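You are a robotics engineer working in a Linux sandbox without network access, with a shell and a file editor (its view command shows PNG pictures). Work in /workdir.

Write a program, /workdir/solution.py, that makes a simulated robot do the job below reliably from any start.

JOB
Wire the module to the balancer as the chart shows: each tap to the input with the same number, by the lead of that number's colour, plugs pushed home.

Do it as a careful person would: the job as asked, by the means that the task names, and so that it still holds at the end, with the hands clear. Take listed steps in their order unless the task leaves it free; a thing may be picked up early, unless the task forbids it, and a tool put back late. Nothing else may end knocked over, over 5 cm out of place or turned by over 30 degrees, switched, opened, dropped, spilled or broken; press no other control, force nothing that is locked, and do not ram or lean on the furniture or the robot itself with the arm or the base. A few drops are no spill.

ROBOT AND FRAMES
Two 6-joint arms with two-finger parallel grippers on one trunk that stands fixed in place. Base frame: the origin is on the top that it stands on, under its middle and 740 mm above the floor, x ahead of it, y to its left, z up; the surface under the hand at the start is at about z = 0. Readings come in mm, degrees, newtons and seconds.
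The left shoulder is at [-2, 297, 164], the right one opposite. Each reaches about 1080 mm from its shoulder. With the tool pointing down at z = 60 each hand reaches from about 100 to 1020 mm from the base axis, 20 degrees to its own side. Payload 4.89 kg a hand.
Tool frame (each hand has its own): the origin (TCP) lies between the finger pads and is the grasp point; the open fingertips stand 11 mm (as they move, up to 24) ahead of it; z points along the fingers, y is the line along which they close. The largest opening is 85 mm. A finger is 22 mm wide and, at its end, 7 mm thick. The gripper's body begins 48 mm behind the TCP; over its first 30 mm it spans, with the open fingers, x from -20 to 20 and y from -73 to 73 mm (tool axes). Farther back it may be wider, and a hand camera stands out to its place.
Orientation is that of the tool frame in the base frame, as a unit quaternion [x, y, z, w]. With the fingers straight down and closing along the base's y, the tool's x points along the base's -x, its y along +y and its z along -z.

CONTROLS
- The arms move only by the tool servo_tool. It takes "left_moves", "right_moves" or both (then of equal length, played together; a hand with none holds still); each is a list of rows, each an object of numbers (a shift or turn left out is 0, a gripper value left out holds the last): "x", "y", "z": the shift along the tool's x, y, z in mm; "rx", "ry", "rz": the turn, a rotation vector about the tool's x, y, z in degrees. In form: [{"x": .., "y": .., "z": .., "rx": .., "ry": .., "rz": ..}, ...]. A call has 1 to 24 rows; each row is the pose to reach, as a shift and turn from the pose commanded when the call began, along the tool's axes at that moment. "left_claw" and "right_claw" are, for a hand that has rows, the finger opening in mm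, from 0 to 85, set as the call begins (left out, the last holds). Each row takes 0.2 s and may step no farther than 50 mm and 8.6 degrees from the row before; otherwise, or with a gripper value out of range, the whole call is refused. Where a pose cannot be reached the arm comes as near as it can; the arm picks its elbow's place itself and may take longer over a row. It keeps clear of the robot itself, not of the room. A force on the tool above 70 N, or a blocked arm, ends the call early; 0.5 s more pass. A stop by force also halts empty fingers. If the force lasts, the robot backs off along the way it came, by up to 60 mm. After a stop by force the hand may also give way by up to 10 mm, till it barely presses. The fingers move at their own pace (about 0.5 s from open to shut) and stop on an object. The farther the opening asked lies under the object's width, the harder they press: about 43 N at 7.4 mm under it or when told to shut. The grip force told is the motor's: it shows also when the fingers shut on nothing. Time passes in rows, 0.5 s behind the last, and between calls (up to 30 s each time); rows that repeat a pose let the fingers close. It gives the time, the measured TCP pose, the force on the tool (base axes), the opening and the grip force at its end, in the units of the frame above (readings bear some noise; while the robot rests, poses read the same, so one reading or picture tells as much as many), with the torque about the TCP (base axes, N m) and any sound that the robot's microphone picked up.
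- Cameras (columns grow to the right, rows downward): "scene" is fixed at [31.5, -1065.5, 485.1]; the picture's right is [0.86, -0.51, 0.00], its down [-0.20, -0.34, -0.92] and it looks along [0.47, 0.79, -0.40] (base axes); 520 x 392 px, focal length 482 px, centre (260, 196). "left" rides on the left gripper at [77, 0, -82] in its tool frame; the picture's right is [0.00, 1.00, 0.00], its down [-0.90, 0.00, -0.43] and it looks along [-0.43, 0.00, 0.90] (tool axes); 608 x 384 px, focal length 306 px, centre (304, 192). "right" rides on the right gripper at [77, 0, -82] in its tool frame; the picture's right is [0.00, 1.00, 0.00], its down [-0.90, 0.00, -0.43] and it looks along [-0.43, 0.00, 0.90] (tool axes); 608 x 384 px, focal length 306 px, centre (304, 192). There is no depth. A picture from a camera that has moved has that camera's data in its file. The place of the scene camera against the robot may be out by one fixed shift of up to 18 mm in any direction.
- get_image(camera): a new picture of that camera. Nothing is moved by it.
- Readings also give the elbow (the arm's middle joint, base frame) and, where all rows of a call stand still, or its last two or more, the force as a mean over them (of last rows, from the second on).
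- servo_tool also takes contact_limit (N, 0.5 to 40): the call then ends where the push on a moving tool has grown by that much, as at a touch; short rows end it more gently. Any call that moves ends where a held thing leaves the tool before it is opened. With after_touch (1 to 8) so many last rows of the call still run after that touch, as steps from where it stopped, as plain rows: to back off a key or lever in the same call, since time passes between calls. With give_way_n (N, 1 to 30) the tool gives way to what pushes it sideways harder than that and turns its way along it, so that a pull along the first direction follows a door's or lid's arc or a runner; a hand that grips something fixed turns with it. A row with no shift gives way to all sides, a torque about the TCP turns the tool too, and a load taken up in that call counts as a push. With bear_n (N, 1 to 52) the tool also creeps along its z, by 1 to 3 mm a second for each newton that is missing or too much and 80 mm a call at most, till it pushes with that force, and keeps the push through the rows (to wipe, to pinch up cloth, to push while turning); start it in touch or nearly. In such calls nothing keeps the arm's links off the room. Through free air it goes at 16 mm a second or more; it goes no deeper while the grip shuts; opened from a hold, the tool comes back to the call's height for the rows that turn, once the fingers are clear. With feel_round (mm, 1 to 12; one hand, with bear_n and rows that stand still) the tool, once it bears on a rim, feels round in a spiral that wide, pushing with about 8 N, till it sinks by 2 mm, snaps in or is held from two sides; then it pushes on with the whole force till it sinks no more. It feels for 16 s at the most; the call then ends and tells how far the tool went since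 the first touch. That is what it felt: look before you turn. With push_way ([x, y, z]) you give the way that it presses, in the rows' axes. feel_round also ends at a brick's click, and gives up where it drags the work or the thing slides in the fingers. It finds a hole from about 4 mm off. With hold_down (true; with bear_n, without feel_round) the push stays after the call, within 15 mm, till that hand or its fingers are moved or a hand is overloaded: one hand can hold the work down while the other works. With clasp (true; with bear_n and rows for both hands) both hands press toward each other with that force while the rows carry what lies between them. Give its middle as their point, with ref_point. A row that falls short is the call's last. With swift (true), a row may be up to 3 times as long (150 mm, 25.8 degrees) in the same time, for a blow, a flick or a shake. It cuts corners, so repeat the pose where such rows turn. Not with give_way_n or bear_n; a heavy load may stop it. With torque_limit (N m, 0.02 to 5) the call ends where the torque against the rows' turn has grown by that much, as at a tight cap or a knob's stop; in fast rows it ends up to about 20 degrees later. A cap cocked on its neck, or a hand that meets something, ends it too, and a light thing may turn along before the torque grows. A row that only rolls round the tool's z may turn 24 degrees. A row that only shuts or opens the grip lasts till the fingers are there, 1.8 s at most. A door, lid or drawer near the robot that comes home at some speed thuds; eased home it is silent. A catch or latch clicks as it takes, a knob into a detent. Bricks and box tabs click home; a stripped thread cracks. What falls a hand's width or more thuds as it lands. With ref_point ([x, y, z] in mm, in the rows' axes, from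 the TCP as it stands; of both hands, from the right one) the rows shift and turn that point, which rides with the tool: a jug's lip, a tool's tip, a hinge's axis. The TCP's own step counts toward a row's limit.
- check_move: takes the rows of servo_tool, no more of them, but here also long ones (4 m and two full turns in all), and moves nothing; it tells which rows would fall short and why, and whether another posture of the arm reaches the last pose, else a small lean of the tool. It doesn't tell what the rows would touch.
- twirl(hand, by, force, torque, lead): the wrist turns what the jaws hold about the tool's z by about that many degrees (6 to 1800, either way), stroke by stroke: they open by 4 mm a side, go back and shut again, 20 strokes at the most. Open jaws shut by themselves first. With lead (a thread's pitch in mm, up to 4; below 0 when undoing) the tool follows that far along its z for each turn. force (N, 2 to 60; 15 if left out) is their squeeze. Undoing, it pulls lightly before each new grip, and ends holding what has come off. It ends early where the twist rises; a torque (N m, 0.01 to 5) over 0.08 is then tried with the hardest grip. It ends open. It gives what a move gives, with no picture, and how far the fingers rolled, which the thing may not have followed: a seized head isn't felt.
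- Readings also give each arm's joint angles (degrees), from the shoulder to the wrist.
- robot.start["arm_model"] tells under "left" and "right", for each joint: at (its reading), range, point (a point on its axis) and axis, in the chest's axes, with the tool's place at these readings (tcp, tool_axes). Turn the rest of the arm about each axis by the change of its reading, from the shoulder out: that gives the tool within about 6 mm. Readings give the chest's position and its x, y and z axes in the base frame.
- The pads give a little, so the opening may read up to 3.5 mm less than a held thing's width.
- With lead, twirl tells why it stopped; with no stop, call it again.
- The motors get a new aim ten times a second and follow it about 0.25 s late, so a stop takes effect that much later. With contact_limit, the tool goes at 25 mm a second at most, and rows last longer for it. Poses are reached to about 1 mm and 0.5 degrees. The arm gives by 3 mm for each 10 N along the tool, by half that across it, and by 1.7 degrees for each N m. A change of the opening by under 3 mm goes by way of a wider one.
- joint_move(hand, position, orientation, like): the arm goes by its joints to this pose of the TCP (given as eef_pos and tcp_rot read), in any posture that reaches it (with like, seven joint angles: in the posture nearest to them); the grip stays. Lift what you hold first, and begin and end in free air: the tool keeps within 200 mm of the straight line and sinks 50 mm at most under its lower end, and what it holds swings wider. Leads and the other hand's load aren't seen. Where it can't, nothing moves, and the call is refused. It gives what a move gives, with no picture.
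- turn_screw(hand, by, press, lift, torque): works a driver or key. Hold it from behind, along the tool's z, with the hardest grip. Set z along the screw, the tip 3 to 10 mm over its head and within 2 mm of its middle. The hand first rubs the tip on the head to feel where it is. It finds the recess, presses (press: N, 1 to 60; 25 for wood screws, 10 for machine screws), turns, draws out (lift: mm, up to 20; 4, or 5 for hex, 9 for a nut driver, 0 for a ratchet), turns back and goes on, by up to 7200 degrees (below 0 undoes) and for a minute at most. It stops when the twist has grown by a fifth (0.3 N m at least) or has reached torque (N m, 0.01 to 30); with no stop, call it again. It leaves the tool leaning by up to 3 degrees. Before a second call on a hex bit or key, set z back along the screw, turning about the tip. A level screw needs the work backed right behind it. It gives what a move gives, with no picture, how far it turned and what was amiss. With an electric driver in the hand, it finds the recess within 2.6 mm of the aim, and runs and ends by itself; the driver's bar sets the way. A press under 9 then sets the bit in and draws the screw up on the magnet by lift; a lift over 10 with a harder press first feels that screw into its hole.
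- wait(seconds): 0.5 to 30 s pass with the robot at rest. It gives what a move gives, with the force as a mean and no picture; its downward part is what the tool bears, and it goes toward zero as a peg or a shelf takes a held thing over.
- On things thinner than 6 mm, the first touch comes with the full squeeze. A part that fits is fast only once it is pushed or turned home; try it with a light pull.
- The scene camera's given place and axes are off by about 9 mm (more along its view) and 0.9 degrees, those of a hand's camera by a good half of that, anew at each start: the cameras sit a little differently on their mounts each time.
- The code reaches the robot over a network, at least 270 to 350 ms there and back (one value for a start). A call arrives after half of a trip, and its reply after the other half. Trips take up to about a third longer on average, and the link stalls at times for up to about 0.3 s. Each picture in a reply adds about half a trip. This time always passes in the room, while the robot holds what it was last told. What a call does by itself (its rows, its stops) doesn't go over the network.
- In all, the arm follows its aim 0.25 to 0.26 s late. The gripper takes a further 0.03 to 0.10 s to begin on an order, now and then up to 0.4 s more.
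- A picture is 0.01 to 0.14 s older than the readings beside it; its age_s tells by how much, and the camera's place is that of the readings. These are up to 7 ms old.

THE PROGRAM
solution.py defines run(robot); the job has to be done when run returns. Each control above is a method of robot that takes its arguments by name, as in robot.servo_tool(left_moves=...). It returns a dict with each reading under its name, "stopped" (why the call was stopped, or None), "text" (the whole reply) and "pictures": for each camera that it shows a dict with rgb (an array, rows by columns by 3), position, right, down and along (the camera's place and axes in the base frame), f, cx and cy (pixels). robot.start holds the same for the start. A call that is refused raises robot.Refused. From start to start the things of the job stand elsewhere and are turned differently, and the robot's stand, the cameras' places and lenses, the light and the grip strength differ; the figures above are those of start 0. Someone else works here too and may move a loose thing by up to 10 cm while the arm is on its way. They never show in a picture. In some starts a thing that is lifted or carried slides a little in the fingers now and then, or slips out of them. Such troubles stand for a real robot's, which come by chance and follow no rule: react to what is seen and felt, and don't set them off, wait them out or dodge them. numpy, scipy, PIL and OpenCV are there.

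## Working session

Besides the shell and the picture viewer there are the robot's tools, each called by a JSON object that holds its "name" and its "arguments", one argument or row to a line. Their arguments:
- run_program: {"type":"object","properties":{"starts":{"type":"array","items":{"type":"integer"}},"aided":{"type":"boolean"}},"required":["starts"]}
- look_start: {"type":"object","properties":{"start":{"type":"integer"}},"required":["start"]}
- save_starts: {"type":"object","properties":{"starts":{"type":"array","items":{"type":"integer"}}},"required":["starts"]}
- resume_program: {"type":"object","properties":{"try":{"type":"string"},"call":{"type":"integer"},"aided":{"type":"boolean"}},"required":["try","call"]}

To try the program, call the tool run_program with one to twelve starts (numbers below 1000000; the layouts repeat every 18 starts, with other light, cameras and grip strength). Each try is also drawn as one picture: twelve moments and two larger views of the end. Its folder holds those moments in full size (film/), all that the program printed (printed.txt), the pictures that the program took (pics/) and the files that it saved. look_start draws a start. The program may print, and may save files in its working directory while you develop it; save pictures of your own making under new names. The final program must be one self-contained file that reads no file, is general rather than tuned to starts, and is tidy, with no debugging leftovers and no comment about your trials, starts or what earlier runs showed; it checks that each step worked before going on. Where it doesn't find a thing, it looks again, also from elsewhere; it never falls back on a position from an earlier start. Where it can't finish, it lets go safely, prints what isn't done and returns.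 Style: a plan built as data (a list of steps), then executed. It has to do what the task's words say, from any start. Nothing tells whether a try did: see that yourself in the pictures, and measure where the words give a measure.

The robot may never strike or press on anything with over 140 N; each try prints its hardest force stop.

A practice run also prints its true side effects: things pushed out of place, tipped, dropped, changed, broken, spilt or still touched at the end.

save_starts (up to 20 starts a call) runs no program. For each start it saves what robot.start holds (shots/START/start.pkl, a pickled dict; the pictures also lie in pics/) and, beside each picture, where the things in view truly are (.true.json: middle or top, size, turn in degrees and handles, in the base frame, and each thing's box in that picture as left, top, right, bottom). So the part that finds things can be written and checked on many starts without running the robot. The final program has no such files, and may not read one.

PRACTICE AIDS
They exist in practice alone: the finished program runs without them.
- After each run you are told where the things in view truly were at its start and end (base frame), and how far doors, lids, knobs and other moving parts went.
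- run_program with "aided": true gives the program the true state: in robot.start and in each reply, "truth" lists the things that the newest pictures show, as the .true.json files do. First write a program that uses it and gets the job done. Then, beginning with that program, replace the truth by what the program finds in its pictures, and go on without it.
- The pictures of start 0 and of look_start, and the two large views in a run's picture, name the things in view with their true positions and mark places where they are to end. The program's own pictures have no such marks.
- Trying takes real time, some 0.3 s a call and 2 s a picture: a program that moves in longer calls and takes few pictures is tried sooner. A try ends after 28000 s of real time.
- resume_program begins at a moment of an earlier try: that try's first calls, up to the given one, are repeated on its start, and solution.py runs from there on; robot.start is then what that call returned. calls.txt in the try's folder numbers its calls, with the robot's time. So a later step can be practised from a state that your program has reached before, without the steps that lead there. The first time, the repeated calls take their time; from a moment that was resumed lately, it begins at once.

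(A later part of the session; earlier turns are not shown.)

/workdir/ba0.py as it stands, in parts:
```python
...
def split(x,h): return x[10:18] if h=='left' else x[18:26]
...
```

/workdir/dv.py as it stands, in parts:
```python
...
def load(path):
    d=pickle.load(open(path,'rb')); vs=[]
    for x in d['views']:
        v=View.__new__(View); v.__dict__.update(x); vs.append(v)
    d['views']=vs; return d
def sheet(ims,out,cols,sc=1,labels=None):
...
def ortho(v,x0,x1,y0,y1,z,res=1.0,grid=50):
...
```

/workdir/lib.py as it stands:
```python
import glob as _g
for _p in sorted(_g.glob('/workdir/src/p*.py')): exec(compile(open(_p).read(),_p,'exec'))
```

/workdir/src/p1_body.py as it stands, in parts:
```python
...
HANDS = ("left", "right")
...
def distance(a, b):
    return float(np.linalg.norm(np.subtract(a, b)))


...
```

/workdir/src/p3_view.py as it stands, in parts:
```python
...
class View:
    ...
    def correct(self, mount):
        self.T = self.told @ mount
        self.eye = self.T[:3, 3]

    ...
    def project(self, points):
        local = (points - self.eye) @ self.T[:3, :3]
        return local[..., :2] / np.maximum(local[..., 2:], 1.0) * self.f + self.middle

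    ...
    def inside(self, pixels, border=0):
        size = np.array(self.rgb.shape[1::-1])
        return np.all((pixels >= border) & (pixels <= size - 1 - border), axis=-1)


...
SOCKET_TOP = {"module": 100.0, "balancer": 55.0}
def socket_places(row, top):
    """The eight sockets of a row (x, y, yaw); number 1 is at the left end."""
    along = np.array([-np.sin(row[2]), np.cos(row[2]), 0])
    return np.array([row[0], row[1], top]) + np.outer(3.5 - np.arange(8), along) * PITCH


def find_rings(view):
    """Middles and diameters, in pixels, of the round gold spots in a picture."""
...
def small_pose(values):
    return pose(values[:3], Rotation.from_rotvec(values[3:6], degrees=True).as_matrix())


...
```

View /workdir/v/a.png

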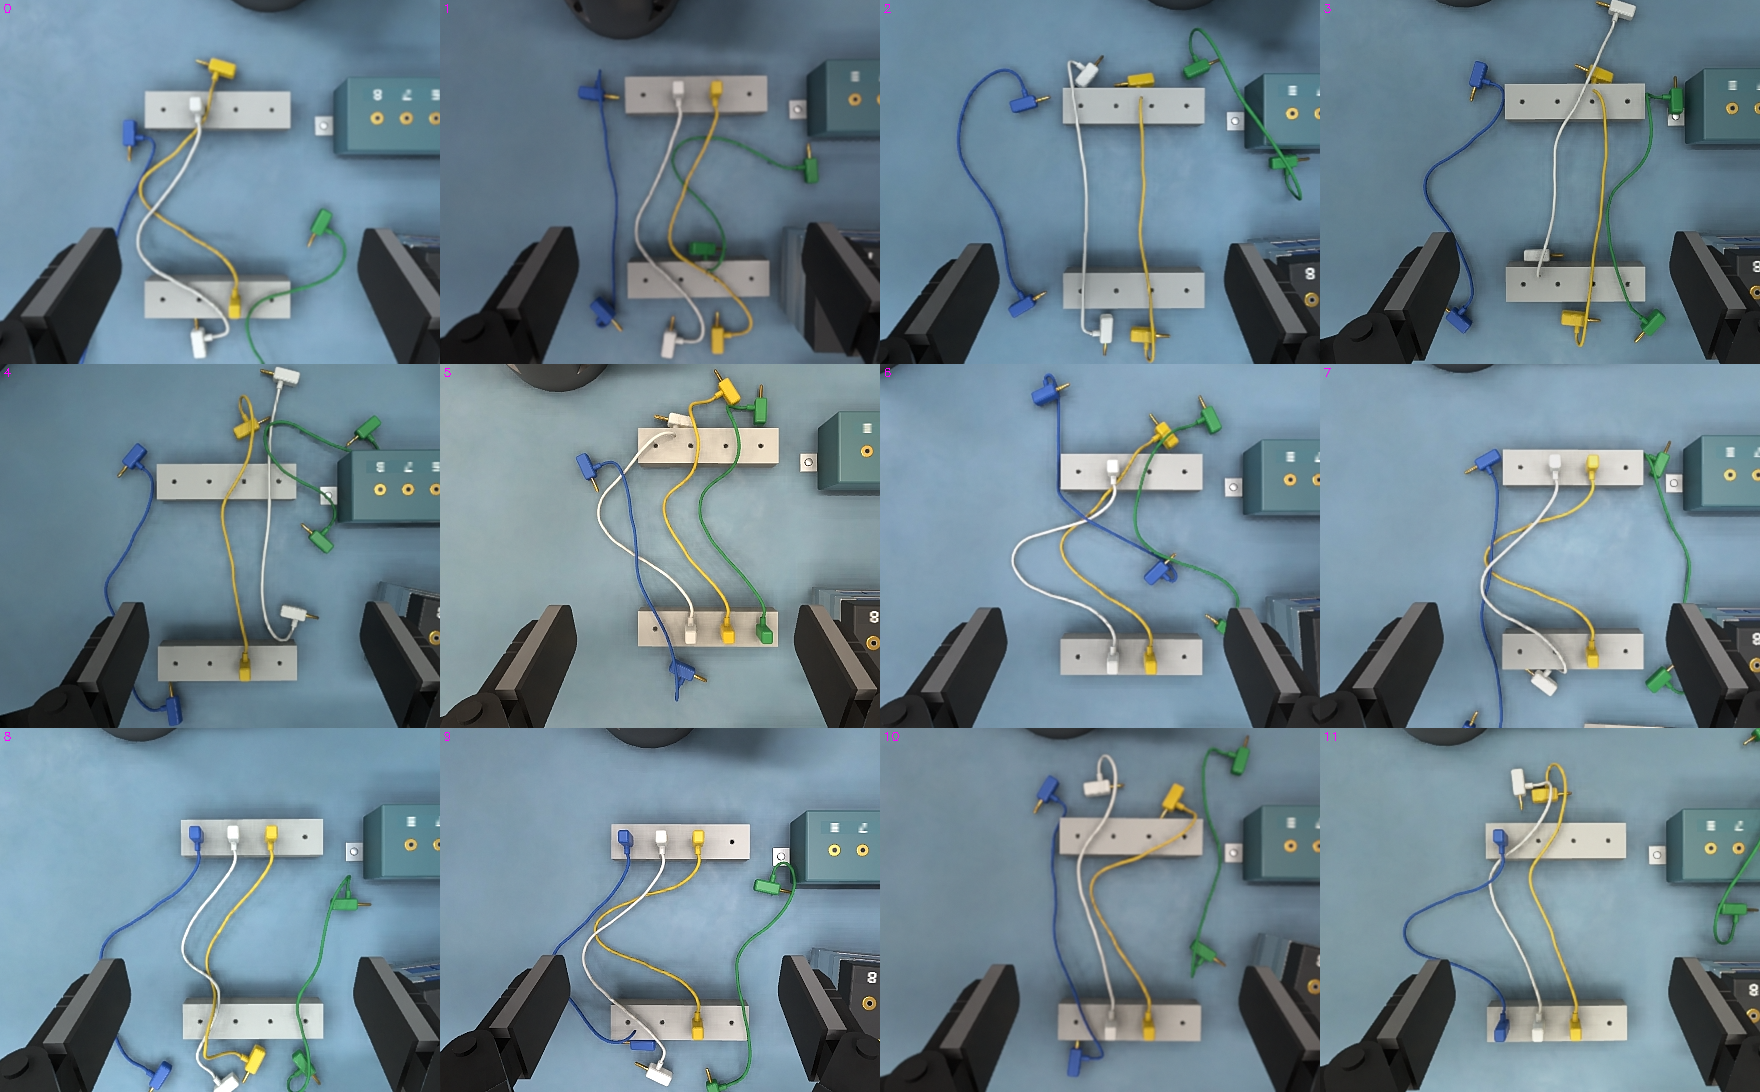

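```bash
cd /workdir && cat > ba1.py <<'E'
from dv import *
np.set_printoptions(precision=2,suppress=True,linewidth=200)
import sys
def ba(d,free):
  V=d['views']; names=list(SOCKET_TOP)
  P=np.vstack([socket_places(d['rows'][n],SOCKET_TOP[n]) for n in names])
  obs=[]
  for v in V:
    r=find_rings(v)[:,:2]; p=v.project(P); D=r[:,None]-p; k=np.linalg.norm(D,axis=2).argmin(1); e=D[np.arange(len(r)),k]; g=np.linalg.norm(e,axis=1)<4
    obs.append((r[g],k[g]))
  f0={v.hand:v.f for v in V}
  x0=np.concatenate([np.zeros(12)]+[d['rows'][n] for n in names]+[np.zeros(12)])
  def res(x,full=False):
    e=x[18:]*free
    P=np.vstack([socket_places(x[12+3*k:15+3*k],SOCKET_TOP[n]+e[k]) for k,n in enumerate(names)]); out=[]
    for v,(r,k) in zip(V,obs):
      h=HANDS.index(v.hand); v.correct(small_pose(x[6*h:6*h+6])); v.f=f0[v.hand]*(1+e[2+h]/100)
      p=v.project(P[k]+e[6:9]*h); q=(p-v.middle)/v.f; p=v.middle+(p-v.middle)*(1+e[4+h]/100*(q**2).sum(1,keepdims=True))
      out.append(p-r)
    if full: return out
    return np.concatenate([o.ravel() for o in out]+[x[:12]/np.tile([6,6,8,.7,.7,.7],2)*.3,x[18:]*.01])
  f=least_squares(res,x0,x_scale='jac'); o=res(f.x,True)
  for v in V: v.f=f0[v.hand]
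  return f.x,np.sqrt(np.mean(np.concatenate(o)**2)),o
for s in (0,3,5,7):
  d=load(f'runs/009_start{s}/data.pkl')
  for fr in ([],[0,1],[2,3],[4,5],[6,7,8],[0,1,2,3,4,5,6,7,8]):
    free=np.zeros(12); free[fr]=1
    x,e,o=ba(d,free); print(s,fr,round(e,3),x[:12],x[15:18],x[18:27][fr])
  print(np.array([a.mean(0) for a in o]).T)
E
python3 ba1.py
```

```text
0 [] 0.493 [ 3.26  1.14  4.55  0.79  0.29 -0.57  1.78  3.83  8.47  0.4   0.04 -0.18] [ 275.78 -198.9     0.  ] []
0 [0, 1] 0.491 [ 3.25  1.13  4.46  0.78  0.29 -0.56  1.79  3.84  8.4   0.4   0.03 -0.18] [ 275.73 -198.92    0.  ] [ 0.17 -0.1 ]
0 [2, 3] 0.488 [ 3.3   1.14  4.52  0.79  0.28 -0.56  1.74  3.68  9.29  0.37  0.04 -0.18] [ 275.78 -198.88    0.  ] [ 0.03 -0.34]
0 [4, 5] 0.493 [ 3.23  1.14  4.57  0.79  0.3  -0.57  1.76  3.83  8.44  0.4   0.04 -0.18] [ 275.78 -198.9     0.  ] [-0.03  0.03]
0 [6, 7, 8] 0.181 [ 3.67  1.15  4.87  0.85  0.26 -0.49  1.77  3.77  8.62  0.34 -0.01 -0.14] [ 275.22 -198.26   -0.  ] [ 1.01 -0.93 -0.1 ]
0 [0, 1, 2, 3, 4, 5, 6, 7, 8] 0.164 [ 3.54  0.74  5.93  0.79  0.29 -0.49  1.73  3.72  8.94  0.33  0.   -0.15] [ 275.19 -198.26    0.  ] [-0.32 -0.53 -0.34 -0.18  0.05  0.03  1.01 -0.94  0.37]
[[-0.05 -0.02  0.01  0.14 -0.06 -0.07 -0.03 -0.15  0.1   0.06  0.01  0.12 -0.18]
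 [-0.12  0.02  0.17  0.06 -0.12  0.07 -0.2   0.03  0.    0.11 -0.08 -0.12  0.05]]
3 [] 0.53 [-0.33  0.24  5.25 -0.14 -0.07 -0.24 -0.3  -2.03 -4.05 -0.6  -0.03  0.19] [274.76  -0.24  -0.  ] []
3 [0, 1] 0.515 [-0.32 -0.59  6.33 -0.24 -0.07 -0.25 -0.3  -2.79 -2.96 -0.69 -0.03  0.2 ] [274.76  -0.23  -0.  ] [-1.01 -1.28]
3 [2, 3] 0.526 [-0.49  0.15  5.98 -0.15 -0.04 -0.24 -0.19 -2.16 -3.22 -0.63 -0.05  0.19] [274.75  -0.24  -0.  ] [-0.33 -0.35]
3 [4, 5] 0.53 [-0.38  0.24  5.3  -0.14 -0.06 -0.24 -0.3  -2.03 -4.04 -0.6  -0.03  0.19] [274.77  -0.24  -0.  ] [-0.05  0.  ]
3 [6, 7, 8] 0.147 [-0.6   0.19  5.01 -0.16 -0.1  -0.25 -0.1  -2.51 -3.7  -0.66  0.01  0.2 ] [274.75  -0.97  -0.  ] [-0.15  1.51 -0.65]
3 [0, 1, 2, 3, 4, 5, 6, 7, 8] 0.12 [-0.85 -0.    5.65 -0.19 -0.04 -0.25 -0.05 -2.54 -3.19 -0.67  0.01  0.19] [274.69  -0.98  -0.  ] [ 0.   -0.26 -0.21 -0.32 -0.13  0.11 -0.16  1.51 -0.39]
[[-0.02  0.    0.12 -0.08  0.   -0.02 -0.09  0.06 -0.1  -0.07  0.12  0.01 -0.15]
 [-0.06  0.03 -0.06 -0.09  0.09  0.08  0.04 -0.01  0.08 -0.11  0.01 -0.06  0.19]]
5 [] 0.525 [ 5.35 -3.4  -3.15 -0.57 -0.16 -0.03  0.43 -3.22 -0.06 -0.03 -0.27  0.06] [225.    50.09  -0.  ] []
5 [0, 1] 0.505 [ 5.33 -4.45 -1.67 -0.7  -0.16 -0.04  0.44 -4.15  1.45 -0.14 -0.28  0.08] [224.92  50.09  -0.  ] [-1.48 -1.71]
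5 [2, 3] 0.521 [ 5.08 -3.6  -1.77 -0.61 -0.11 -0.03  0.39 -3.19 -0.27 -0.03 -0.26  0.06] [224.99  50.08  -0.  ] [-0.58  0.09]
5 [4, 5] 0.522 [ 5.1  -3.43 -3.   -0.58 -0.11 -0.03  0.22 -3.21 -0.3  -0.03 -0.23  0.06] [225.    50.09  -0.  ] [-0.2   0.24]
5 [6, 7, 8] 0.171 [ 5.16 -3.81 -3.48 -0.67 -0.18 -0.06  0.37 -3.75  0.7  -0.07 -0.22  0.05] [225.21  49.4    0.  ] [-0.61  1.3  -1.01]
5 [0, 1, 2, 3, 4, 5, 6, 7, 8] 0.16 [ 4.92 -3.63 -3.39 -0.65 -0.14 -0.04  0.32 -3.76  0.62 -0.06 -0.21  0.04] [225.11  49.4    0.  ] [ 0.46  0.23 -0.18 -0.01 -0.1   0.09 -0.6   1.31 -1.42]
[[-0.09 -0.03 -0.09  0.01  0.32  0.03 -0.11 -0.06  0.09 -0.   -0.    0.01 -0.1 ]
 [-0.13 -0.01 -0.01  0.12 -0.24  0.05  0.06  0.    0.05  0.05 -0.25 -0.05  0.11]]
7 [] 0.604 [ 1.32 -2.21 -0.88  0.11  0.05 -0.66  1.92 -1.26  2.2   0.46  0.46 -0.3 ] [274.01  -0.31   0.  ] []
7 [0, 1] 0.601 [ 1.34 -2.36 -0.59  0.09  0.05 -0.67  1.91 -1.41  2.49  0.44  0.46 -0.3 ] [274.06  -0.32   0.  ] [-0.37 -0.1 ]
7 [2, 3] 0.597 [ 1.67 -2.13 -2.19  0.12 -0.02 -0.65  2.12 -1.31  3.02  0.46  0.42 -0.29] [274.01  -0.28   0.  ] [ 0.58 -0.36]
7 [4, 5] 0.601 [ 1.11 -2.2  -0.67  0.11  0.1  -0.66  2.13 -1.25  2.47  0.46  0.41 -0.31] [274.04  -0.31   0.  ] [-0.2  -0.26]
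7 [6, 7, 8] 0.132 [ 1.49 -2.14 -0.81  0.15 -0.07 -0.59  2.11 -1.32  1.82  0.4   0.51 -0.27] [273.51  -1.     0.  ] [0.84 1.65 0.12]
7 [0, 1, 2, 3, 4, 5, 6, 7, 8] 0.117 [ 1.5  -1.75 -1.44  0.19 -0.07 -0.58  2.11 -1.29  1.72  0.4   0.51 -0.26] [273.57  -1.     0.  ] [ 0.48  0.69  0.05  0.07 -0.04 -0.05  0.82  1.66 -0.45]
[[ 0.06 -0.02 -0.07  0.13 -0.04  0.07 -0.12 -0.04  0.06  0.09 -0.06 -0.02 -0.17]
 [ 0.   -0.05  0.13  0.07 -0.18 -0.04  0.25  0.04 -0.07  0.09 -0.02 -0.1   0.18]]
```

```bash
cd /workdir
python3 -c "
from dv import *
np.set_printoptions(precision=2,suppress=True,linewidth=220)
def samp(v,P):
    p=v.project(P); p=p[v.inside(p,3)&((p[:,1]<235)|(abs(p[:,0]-304)<110))]
    return np.median(v.rgb[tuple(np.round(p).astype(int).T[::-1])],0) if len(p)>10 else np.zeros(3)
for s in (0,1,4,5,7,10):
  d=load(f'runs/009_start{s}/data.pkl'); V=d['views']; xb,yc=d['rows']['balancer'][:2]
  g=np.random.rand(200,3)-.5
  for k in (0,1,5,6,7,11,12):
    v=V[k]; sd=1 if k>7 else -1
    print(s,k,'mat',np.median(v.rgb[:240].reshape(-1,3),0),'strip',samp(v,g*[36,160,0]+[xb-15,yc+sd*280,24]),samp(v,g*[36,160,0]+[xb+205,yc+sd*280,24]),'bal',samp(v,g*[20,200,0]+[xb+22,yc,55]),'fing',np.median(v.rgb[350:380,20:80].reshape(-1,3),0),'mean',v.rgb.mean((0,1)))
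"
```

```text
0 0 mat [111. 141. 159.] strip [198. 205. 205.] [195.  198.5 193.5] bal [ 99. 133. 145.] fing [42. 44. 46.] mean [108.99 129.63 141.65]
0 1 mat [103. 132. 147.] strip [191.  197.  197.5] [0. 0. 0.] bal [ 95. 130. 140.] fing [38. 40. 42.] mean [ 99.69 117.15 124.74]
0 5 mat [122. 154. 177.] strip [199.  205.  205.5] [185.5 190.  186. ] bal [ 85. 126. 139.] fing [39. 41. 43.] mean [108.49 133.9  149.67]
0 6 mat [139. 174. 199.] strip [0. 0. 0.] [210.  216.5 211. ] bal [0. 0. 0.] fing [40. 42. 44.] mean [124.01 149.   163.52]
0 7 mat [110. 140. 157.] strip [210.  212.  213.5] [0. 0. 0.] bal [109. 144. 156.] fing [41. 42. 45.] mean [108.71 125.96 134.45]
0 11 mat [114. 145. 166.] strip [189.5 188.  187.5] [175. 174. 173.] bal [112.  146.  158.5] fing [42. 43. 45.] mean [105.61 126.6  141.83]
0 12 mat [108. 136. 155.] strip [0. 0. 0.] [173. 172. 171.] bal [0. 0. 0.] fing [38. 40. 42.] mean [103.97 120.24 130.73]
1 0 mat [ 89. 108. 123.] strip [132.5 125.  117.5] [164. 157. 154.] bal [ 84. 104. 111.] fing [33. 32. 32.] mean [ 86.68  97.19 105.24]
1 1 mat [ 89. 107. 120.] strip [146.5 140.5 130.5] [157.  152.5 149. ] bal [ 88. 111. 119.] fing [28. 28. 29.] mean [ 89.15  97.23 102.07]
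1 5 mat [ 90. 111. 127.] strip [156.5 151.  148. ] [149.  143.5 140. ] bal [ 67.  94. 103.] fing [21. 20. 21.] mean [ 81.24  95.64 106.38]
1 6 mat [ 97. 119. 134.] strip [0. 0. 0.] [165.5 160.  157. ] bal [0. 0. 0.] fing [19. 19. 20.] mean [ 86.56  97.8  105.08]
1 7 mat [ 88. 112. 129.] strip [149.5 152.  150. ] [163. 164. 161.] bal [ 87. 116. 129.] fing [111. 143. 168.] mean [ 90.39 105.01 113.41]
1 11 mat [ 97. 125. 150.] strip [178. 180. 182.] [136.5 135.  136. ] bal [ 79. 114. 128.] fing [65. 67. 71.] mean [ 89.98 110.6  127.35]
1 12 mat [ 87. 113. 134.] strip [0. 0. 0.] [147. 146. 148.] bal [0. 0. 0.] fing [38. 40. 43.] mean [ 84.79  99.7  111.45]
4 0 mat [ 87. 112. 123.] strip [166.  168.5 162. ] [177.  180.  172.5] bal [ 90.5 122.  127. ] fing [85.  92.5 88. ] mean [ 87.55 104.2  110.09]
4 1 mat [ 90. 115. 125.] strip [141. 144. 138.] [0. 0. 0.] bal [ 99. 127. 131.] fing [ 88. 114. 128.] mean [ 87.17 102.28 105.69]
4 5 mat [ 97. 125. 138.] strip [182.  185.5 179. ] [145. 147. 140.] bal [ 82. 118. 124.] fing [ 81. 106. 120.] mean [ 90.98 112.61 121.05]
4 6 mat [ 87. 113. 126.] strip [0. 0. 0.] [162. 166. 159.] bal [0. 0. 0.] fing [36.  46.5 52. ] mean [ 85.36 101.61 107.32]
4 7 mat [118. 142. 149.] strip [225. 216. 199.] [0. 0. 0.] bal [120. 147. 146.] fing [133. 161. 173.] mean [114.89 126.4  125.13]
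4 11 mat [121. 146. 157.] strip [192.5 179.  166. ] [197.  189.  174.5] bal [103. 139. 140.] fing [77. 75. 57.] mean [108.91 124.79 129.87]
4 12 mat [118. 141. 151.] strip [0. 0. 0.] [216.5 207.  192. ] bal [0. 0. 0.] fing [115.  84.  72.] mean [111.61 124.93 127.38]
5 0 mat [144. 165. 167.] strip [218. 203. 180.] [222.  208.  184.5] bal [144. 170. 164.] fing [114. 129. 130.] mean [142.39 153.78 150.72]
5 1 mat [123. 141. 139.] strip [203. 189. 167.] [167. 159. 127.] bal [117. 142. 138.] fing [137. 159. 164.] mean [122.6  128.95 122.31]
5 5 mat [141. 161. 165.] strip [225.  210.5 188. ] [182. 170. 150.] bal [100.  131.  128.5] fing [143. 163. 168.] mean [127.31 141.4  140.48]
5 6 mat [148. 167. 171.] strip [0. 0. 0.] [200.5 188.  168. ] bal [0. 0. 0.] fing [103.5  84.   35. ] mean [131.65 140.23 135.12]
5 7 mat [113. 136. 141.] strip [198. 192. 178.] [168. 165. 146.] bal [110. 140. 141.] fing [49. 47. 44.] mean [114.08 124.45 123.43]
5 11 mat [110. 134. 144.] strip [163.5 155.  145. ] [152.5 144.5 134. ] bal [ 96. 125. 127.] fing [47. 44. 42.] mean [101.92 116.65 121.57]
5 12 mat [110. 134. 143.] strip [0. 0. 0.] [186. 180. 168.] bal [0. 0. 0.] fing [42. 40. 38.] mean [102.91 113.03 114.96]
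7 0 mat [139. 168. 185.] strip [207.  205.  195.5] [234.  231.5 225. ] bal [160. 187. 192.] fing [60. 59. 59.] mean [135.3  155.1  165.47]
7 1 mat [122. 147. 160.] strip [197. 194. 185.] [0. 0. 0.] bal [125. 152. 158.] fing [46. 46. 46.] mean [119.83 133.59 137.72]
7 5 mat [133. 162. 180.] strip [217. 215. 209.] [182. 180. 174.] bal [ 98. 137. 146.] fing [41. 41. 41.] mean [120.53 142.02 154.06]
7 6 mat [172. 209. 233.] strip [0. 0. 0.] [255. 255. 255.] bal [0. 0. 0.] fing [49. 50. 50.] mean [159.02 180.97 190.46]
7 7 mat [137. 165. 181.] strip [234.  232.  224.5] [229.5 229.  225.5] bal [142. 173. 181.] fing [51. 51. 52.] mean [133.09 149.14 155.23]
7 11 mat [158. 192. 216.] strip [255. 255. 255.] [217.5 216.  211. ] bal [132. 177. 188.] fing [62. 61. 61.] mean [144.04 168.85 184.91]
7 12 mat [127. 155. 173.] strip [0. 0. 0.] [219. 218. 214.] bal [0. 0. 0.] fing [44. 44. 45.] mean [116.3  133.69 143.55]
10 0 mat [104. 122. 133.] strip [169. 159. 151.] [178.5 169.  161. ] bal [113.  133.5 136. ] fing [124. 148. 162.] mean [105.12 116.6  122.36]
10 1 mat [110. 130. 138.] strip [200. 190. 180.] [0. 0. 0.] bal [112. 137. 141.] fing [124. 147. 162.] mean [112.57 120.16 121.25]
10 5 mat [113. 135. 148.] strip [189. 180. 172.] [159.5 152.  142.5] bal [ 82. 110. 115.] fing [121. 144. 159.] mean [102.16 117.3  124.36]
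10 6 mat [114. 136. 149.] strip [0. 0. 0.] [178.  169.  160.5] bal [0. 0. 0.] fing [62. 58. 35.] mean [102.48 115.13 121.25]
10 7 mat [104. 123. 129.] strip [207. 199. 184.] [0. 0. 0.] bal [109. 132. 133.] fing [129. 154. 165.] mean [105.91 114.33 112.55]
10 11 mat [111. 133. 144.] strip [202. 194. 180.] [137.  123.5 113.5] bal [101. 129. 131.] fing [132. 135.  63.] mean [104.66 118.45 122.91]
10 12 mat [111. 133. 143.] strip [0. 0. 0.] [181.  171.  158.5] bal [0. 0. 0.] fing [54.5 53.  50. ] mean [110.88 119.8  119.6 ]
```

```bash
cd /workdir && python3 -c "
from dv import *
ims=[];lab=[]
for s in range(12):
  d=load(f'runs/009_start{s}/data.pkl'); V=d['views']; xb,yc=d['rows']['balancer'][:2]
  ims.append(ortho(V[12],xb+100,xb+620,yc+60,yc+860,0,1.8,0)); lab.append((s,round(xb),round(yc)))
  im=ims[-1]; im[:,int(60/1.8)]=(255,0,0); im[int((620-285)/1.8),:]=(255,0,0); im[int((620-560)/1.8),:]=(255,0,0); im[:,int((860-280)/1.8)]=(255,0,0)
sheet(ims,'v/a.png',4,1,lab)
"
```

```text
(no output)
```

View /workdir/v/a.png

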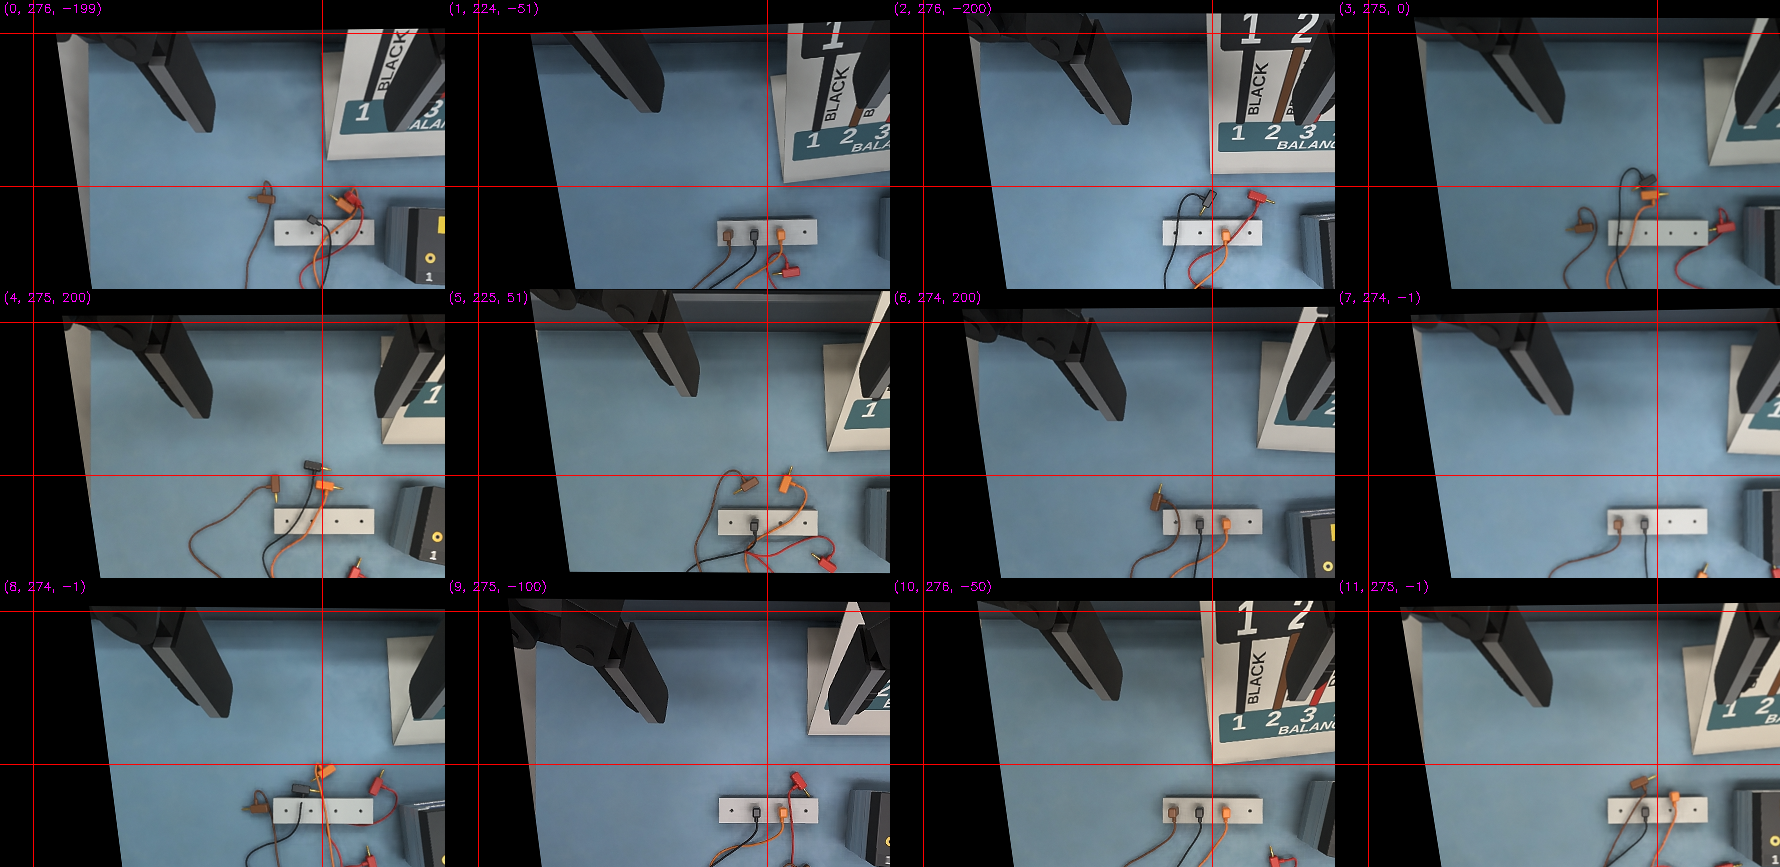

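```bash
cd /workdir
cat >> dv.py <<'E'
import json,glob
def truth(s):
    out=[]
    for f in sorted(glob.glob(f'/workdir/shots/{s%18}/pics/*.true.json')):
        t=json.load(open(f)); t=t if isinstance(t,list) else t['things']
        for x in t:
            if 'plug' in x['name'] and not any(distance(x['centre'],o['centre'])<3 for o in out): out.append(x)
    return out
E
python3 -c "
from dv import *
import matplotlib; matplotlib.use('Agg'); import matplotlib.pyplot as plt
S={}
for s in range(12):
  d=load(f'runs/009_start{s}/data.pkl'); V=d['views']; tr=truth(s)
  mat={h:np.median(np.vstack([v.rgb[:240].reshape(-1,3) for v in V if v.hand==h]),0) for h in HANDS}
  for v in V:
    im=v.rgb/mat[v.hand]*[.8,1,1.155]
    for t in tr:
      c=np.array(t['centre'],float)+[0,0,9*(t['tilt']<20)]; p=v.project(c)
      if v.inside(p,8) and p[1]<235 and v.tag=='side':
        x,y=np.round(p).astype(int); S.setdefault(t['name'].split()[0],[]).append(im[y-1:y+2,x-1:x+2].reshape(-1,3))
    S.setdefault('all',[]).append(im[:235].reshape(-1,3)[np.random.randint(0,235*608,1500)] if v.tag=='side' else np.zeros((0,3)))
fig,ax=plt.subplots(1,2,figsize=(18,9))
for k in ['all']+[k for k in S if k!='all']:
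  a=np.vstack(S[k]); t=a.sum(1)+.3; u=(a[:,0]-a[:,1])/t; w=((a[:,0]+a[:,1])/2-a[:,2])/t
  col=np.clip(a*.6,0,1) if k=='all' else {'white':'magenta','yellow':'gold'}.get(k,k)
  ax[0].scatter(u,w,s=3,c=col); ax[1].scatter(w,np.log(t),s=3,c=col)
for a in ax: a.grid()
plt.tight_layout(); plt.savefig('v/a.png',dpi=90); print({k:len(v) for k,v in S.items()})
"
```

```text
Traceback (most recent call last):
  File "<string>", line 3, in <module>
    import matplotlib; matplotlib.use('Agg'); import matplotlib.pyplot as plt
    ^^^^^^^^^^^^^^^^^
ModuleNotFoundError: No module named 'matplotlib'
```

View /workdir/v/a.png

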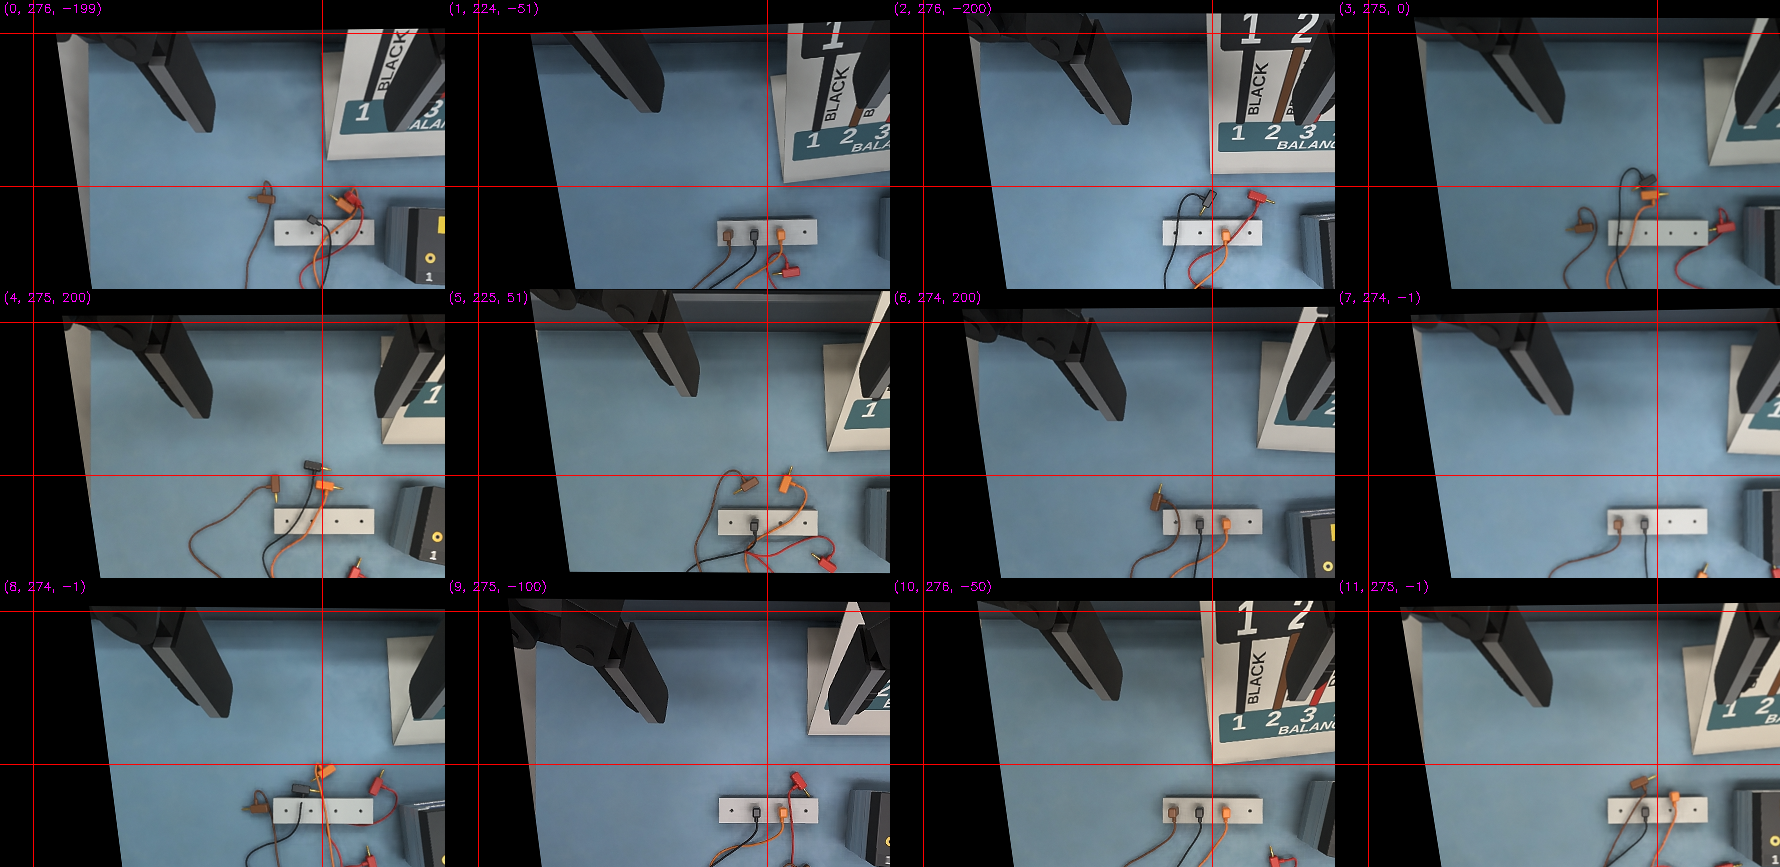

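```bash
cd /workdir && cat >> dv.py <<'E'
def scatter(sets,xr,yr,size=600,step=(.1,.1)):
    im=np.full((size,size,3),235,np.uint8)
    fx=lambda x:((x-xr[0])/(xr[1]-xr[0])*(size-1)); fy=lambda y:((yr[1]-y)/(yr[1]-yr[0])*(size-1))
    for x in np.arange(np.ceil(xr[0]/step[0])*step[0],xr[1],step[0]): im[:,int(fx(x))]=200; cv2.putText(im,f'{x:.2g}' if abs(x)>1e-6 else '0',(int(fx(x)),size-3),0,.35,(0,0,0))
    for y in np.arange(np.ceil(yr[0]/step[1])*step[1],yr[1],step[1]): im[int(fy(y))]=200; cv2.putText(im,f'{y:.2g}' if abs(y)>1e-6 else '0',(0,int(fy(y))),0,.35,(0,0,0))
    for x,y,c in sets:
        X=np.clip(fx(x),0,size-2).astype(int);Y=np.clip(fy(y),0,size-2).astype(int)
        for a in (0,1):
            for b in (0,1): im[Y+a,X+b]=c
    return im
PAINT=dict(black=(0,0,0),brown=(120,70,30),red=(230,0,0),orange=(255,130,0),yellow=(220,220,0),green=(0,170,0),blue=(0,0,255),white=(255,0,255),gold=(0,230,230),mat=(130,160,190),teal=(0,110,110),grey=(140,140,140))
E
python3 -c "
from dv import *
S={}
for s in range(12):
  d=load(f'runs/009_start{s}/data.pkl'); V=d['views']; tr=truth(s)
  mat={h:np.median(np.vstack([v.rgb[:240].reshape(-1,3) for v in V if v.hand==h]),0) for h in HANDS}
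  for v in V:
    im=v.rgb/mat[v.hand]*[.8,1,1.155]
    for t in tr:
      c=np.array(t['centre'],float)+[0,0,9*(t['tilt']<20)]; p=v.project(c)
      if v.inside(p,8) and p[1]<235 and v.tag=='side':
        x,y=np.round(p).astype(int); S.setdefault(t['name'].split()[0],[]).append(im[y-1:y+2,x-1:x+2].reshape(-1,3))
    S.setdefault('all',[]).append(im[:235].reshape(-1,3)[np.random.randint(0,235*608,6000)] if v.tag=='side' else np.zeros((0,3)))
A=[];B=[]
for k in ['all']+[k for k in S if k!='all']:
  a=np.vstack(S[k]); t=a.sum(1)+.3; u=(a[:,0]-a[:,1])/t; w=((a[:,0]+a[:,1])/2-a[:,2])/t
  col=np.clip(a*130,0,255) if k=='all' else PAINT[k]
  A.append((u,w,col)); B.append((w,np.log(t),col))
sheet([scatter(A,(-.4,.5),(-.4,.45),640),scatter(B,(-.4,.45),(-.6,2.2),640,(.1,.2))],'v/a.png',2)
"
```

```text
(no output)
```

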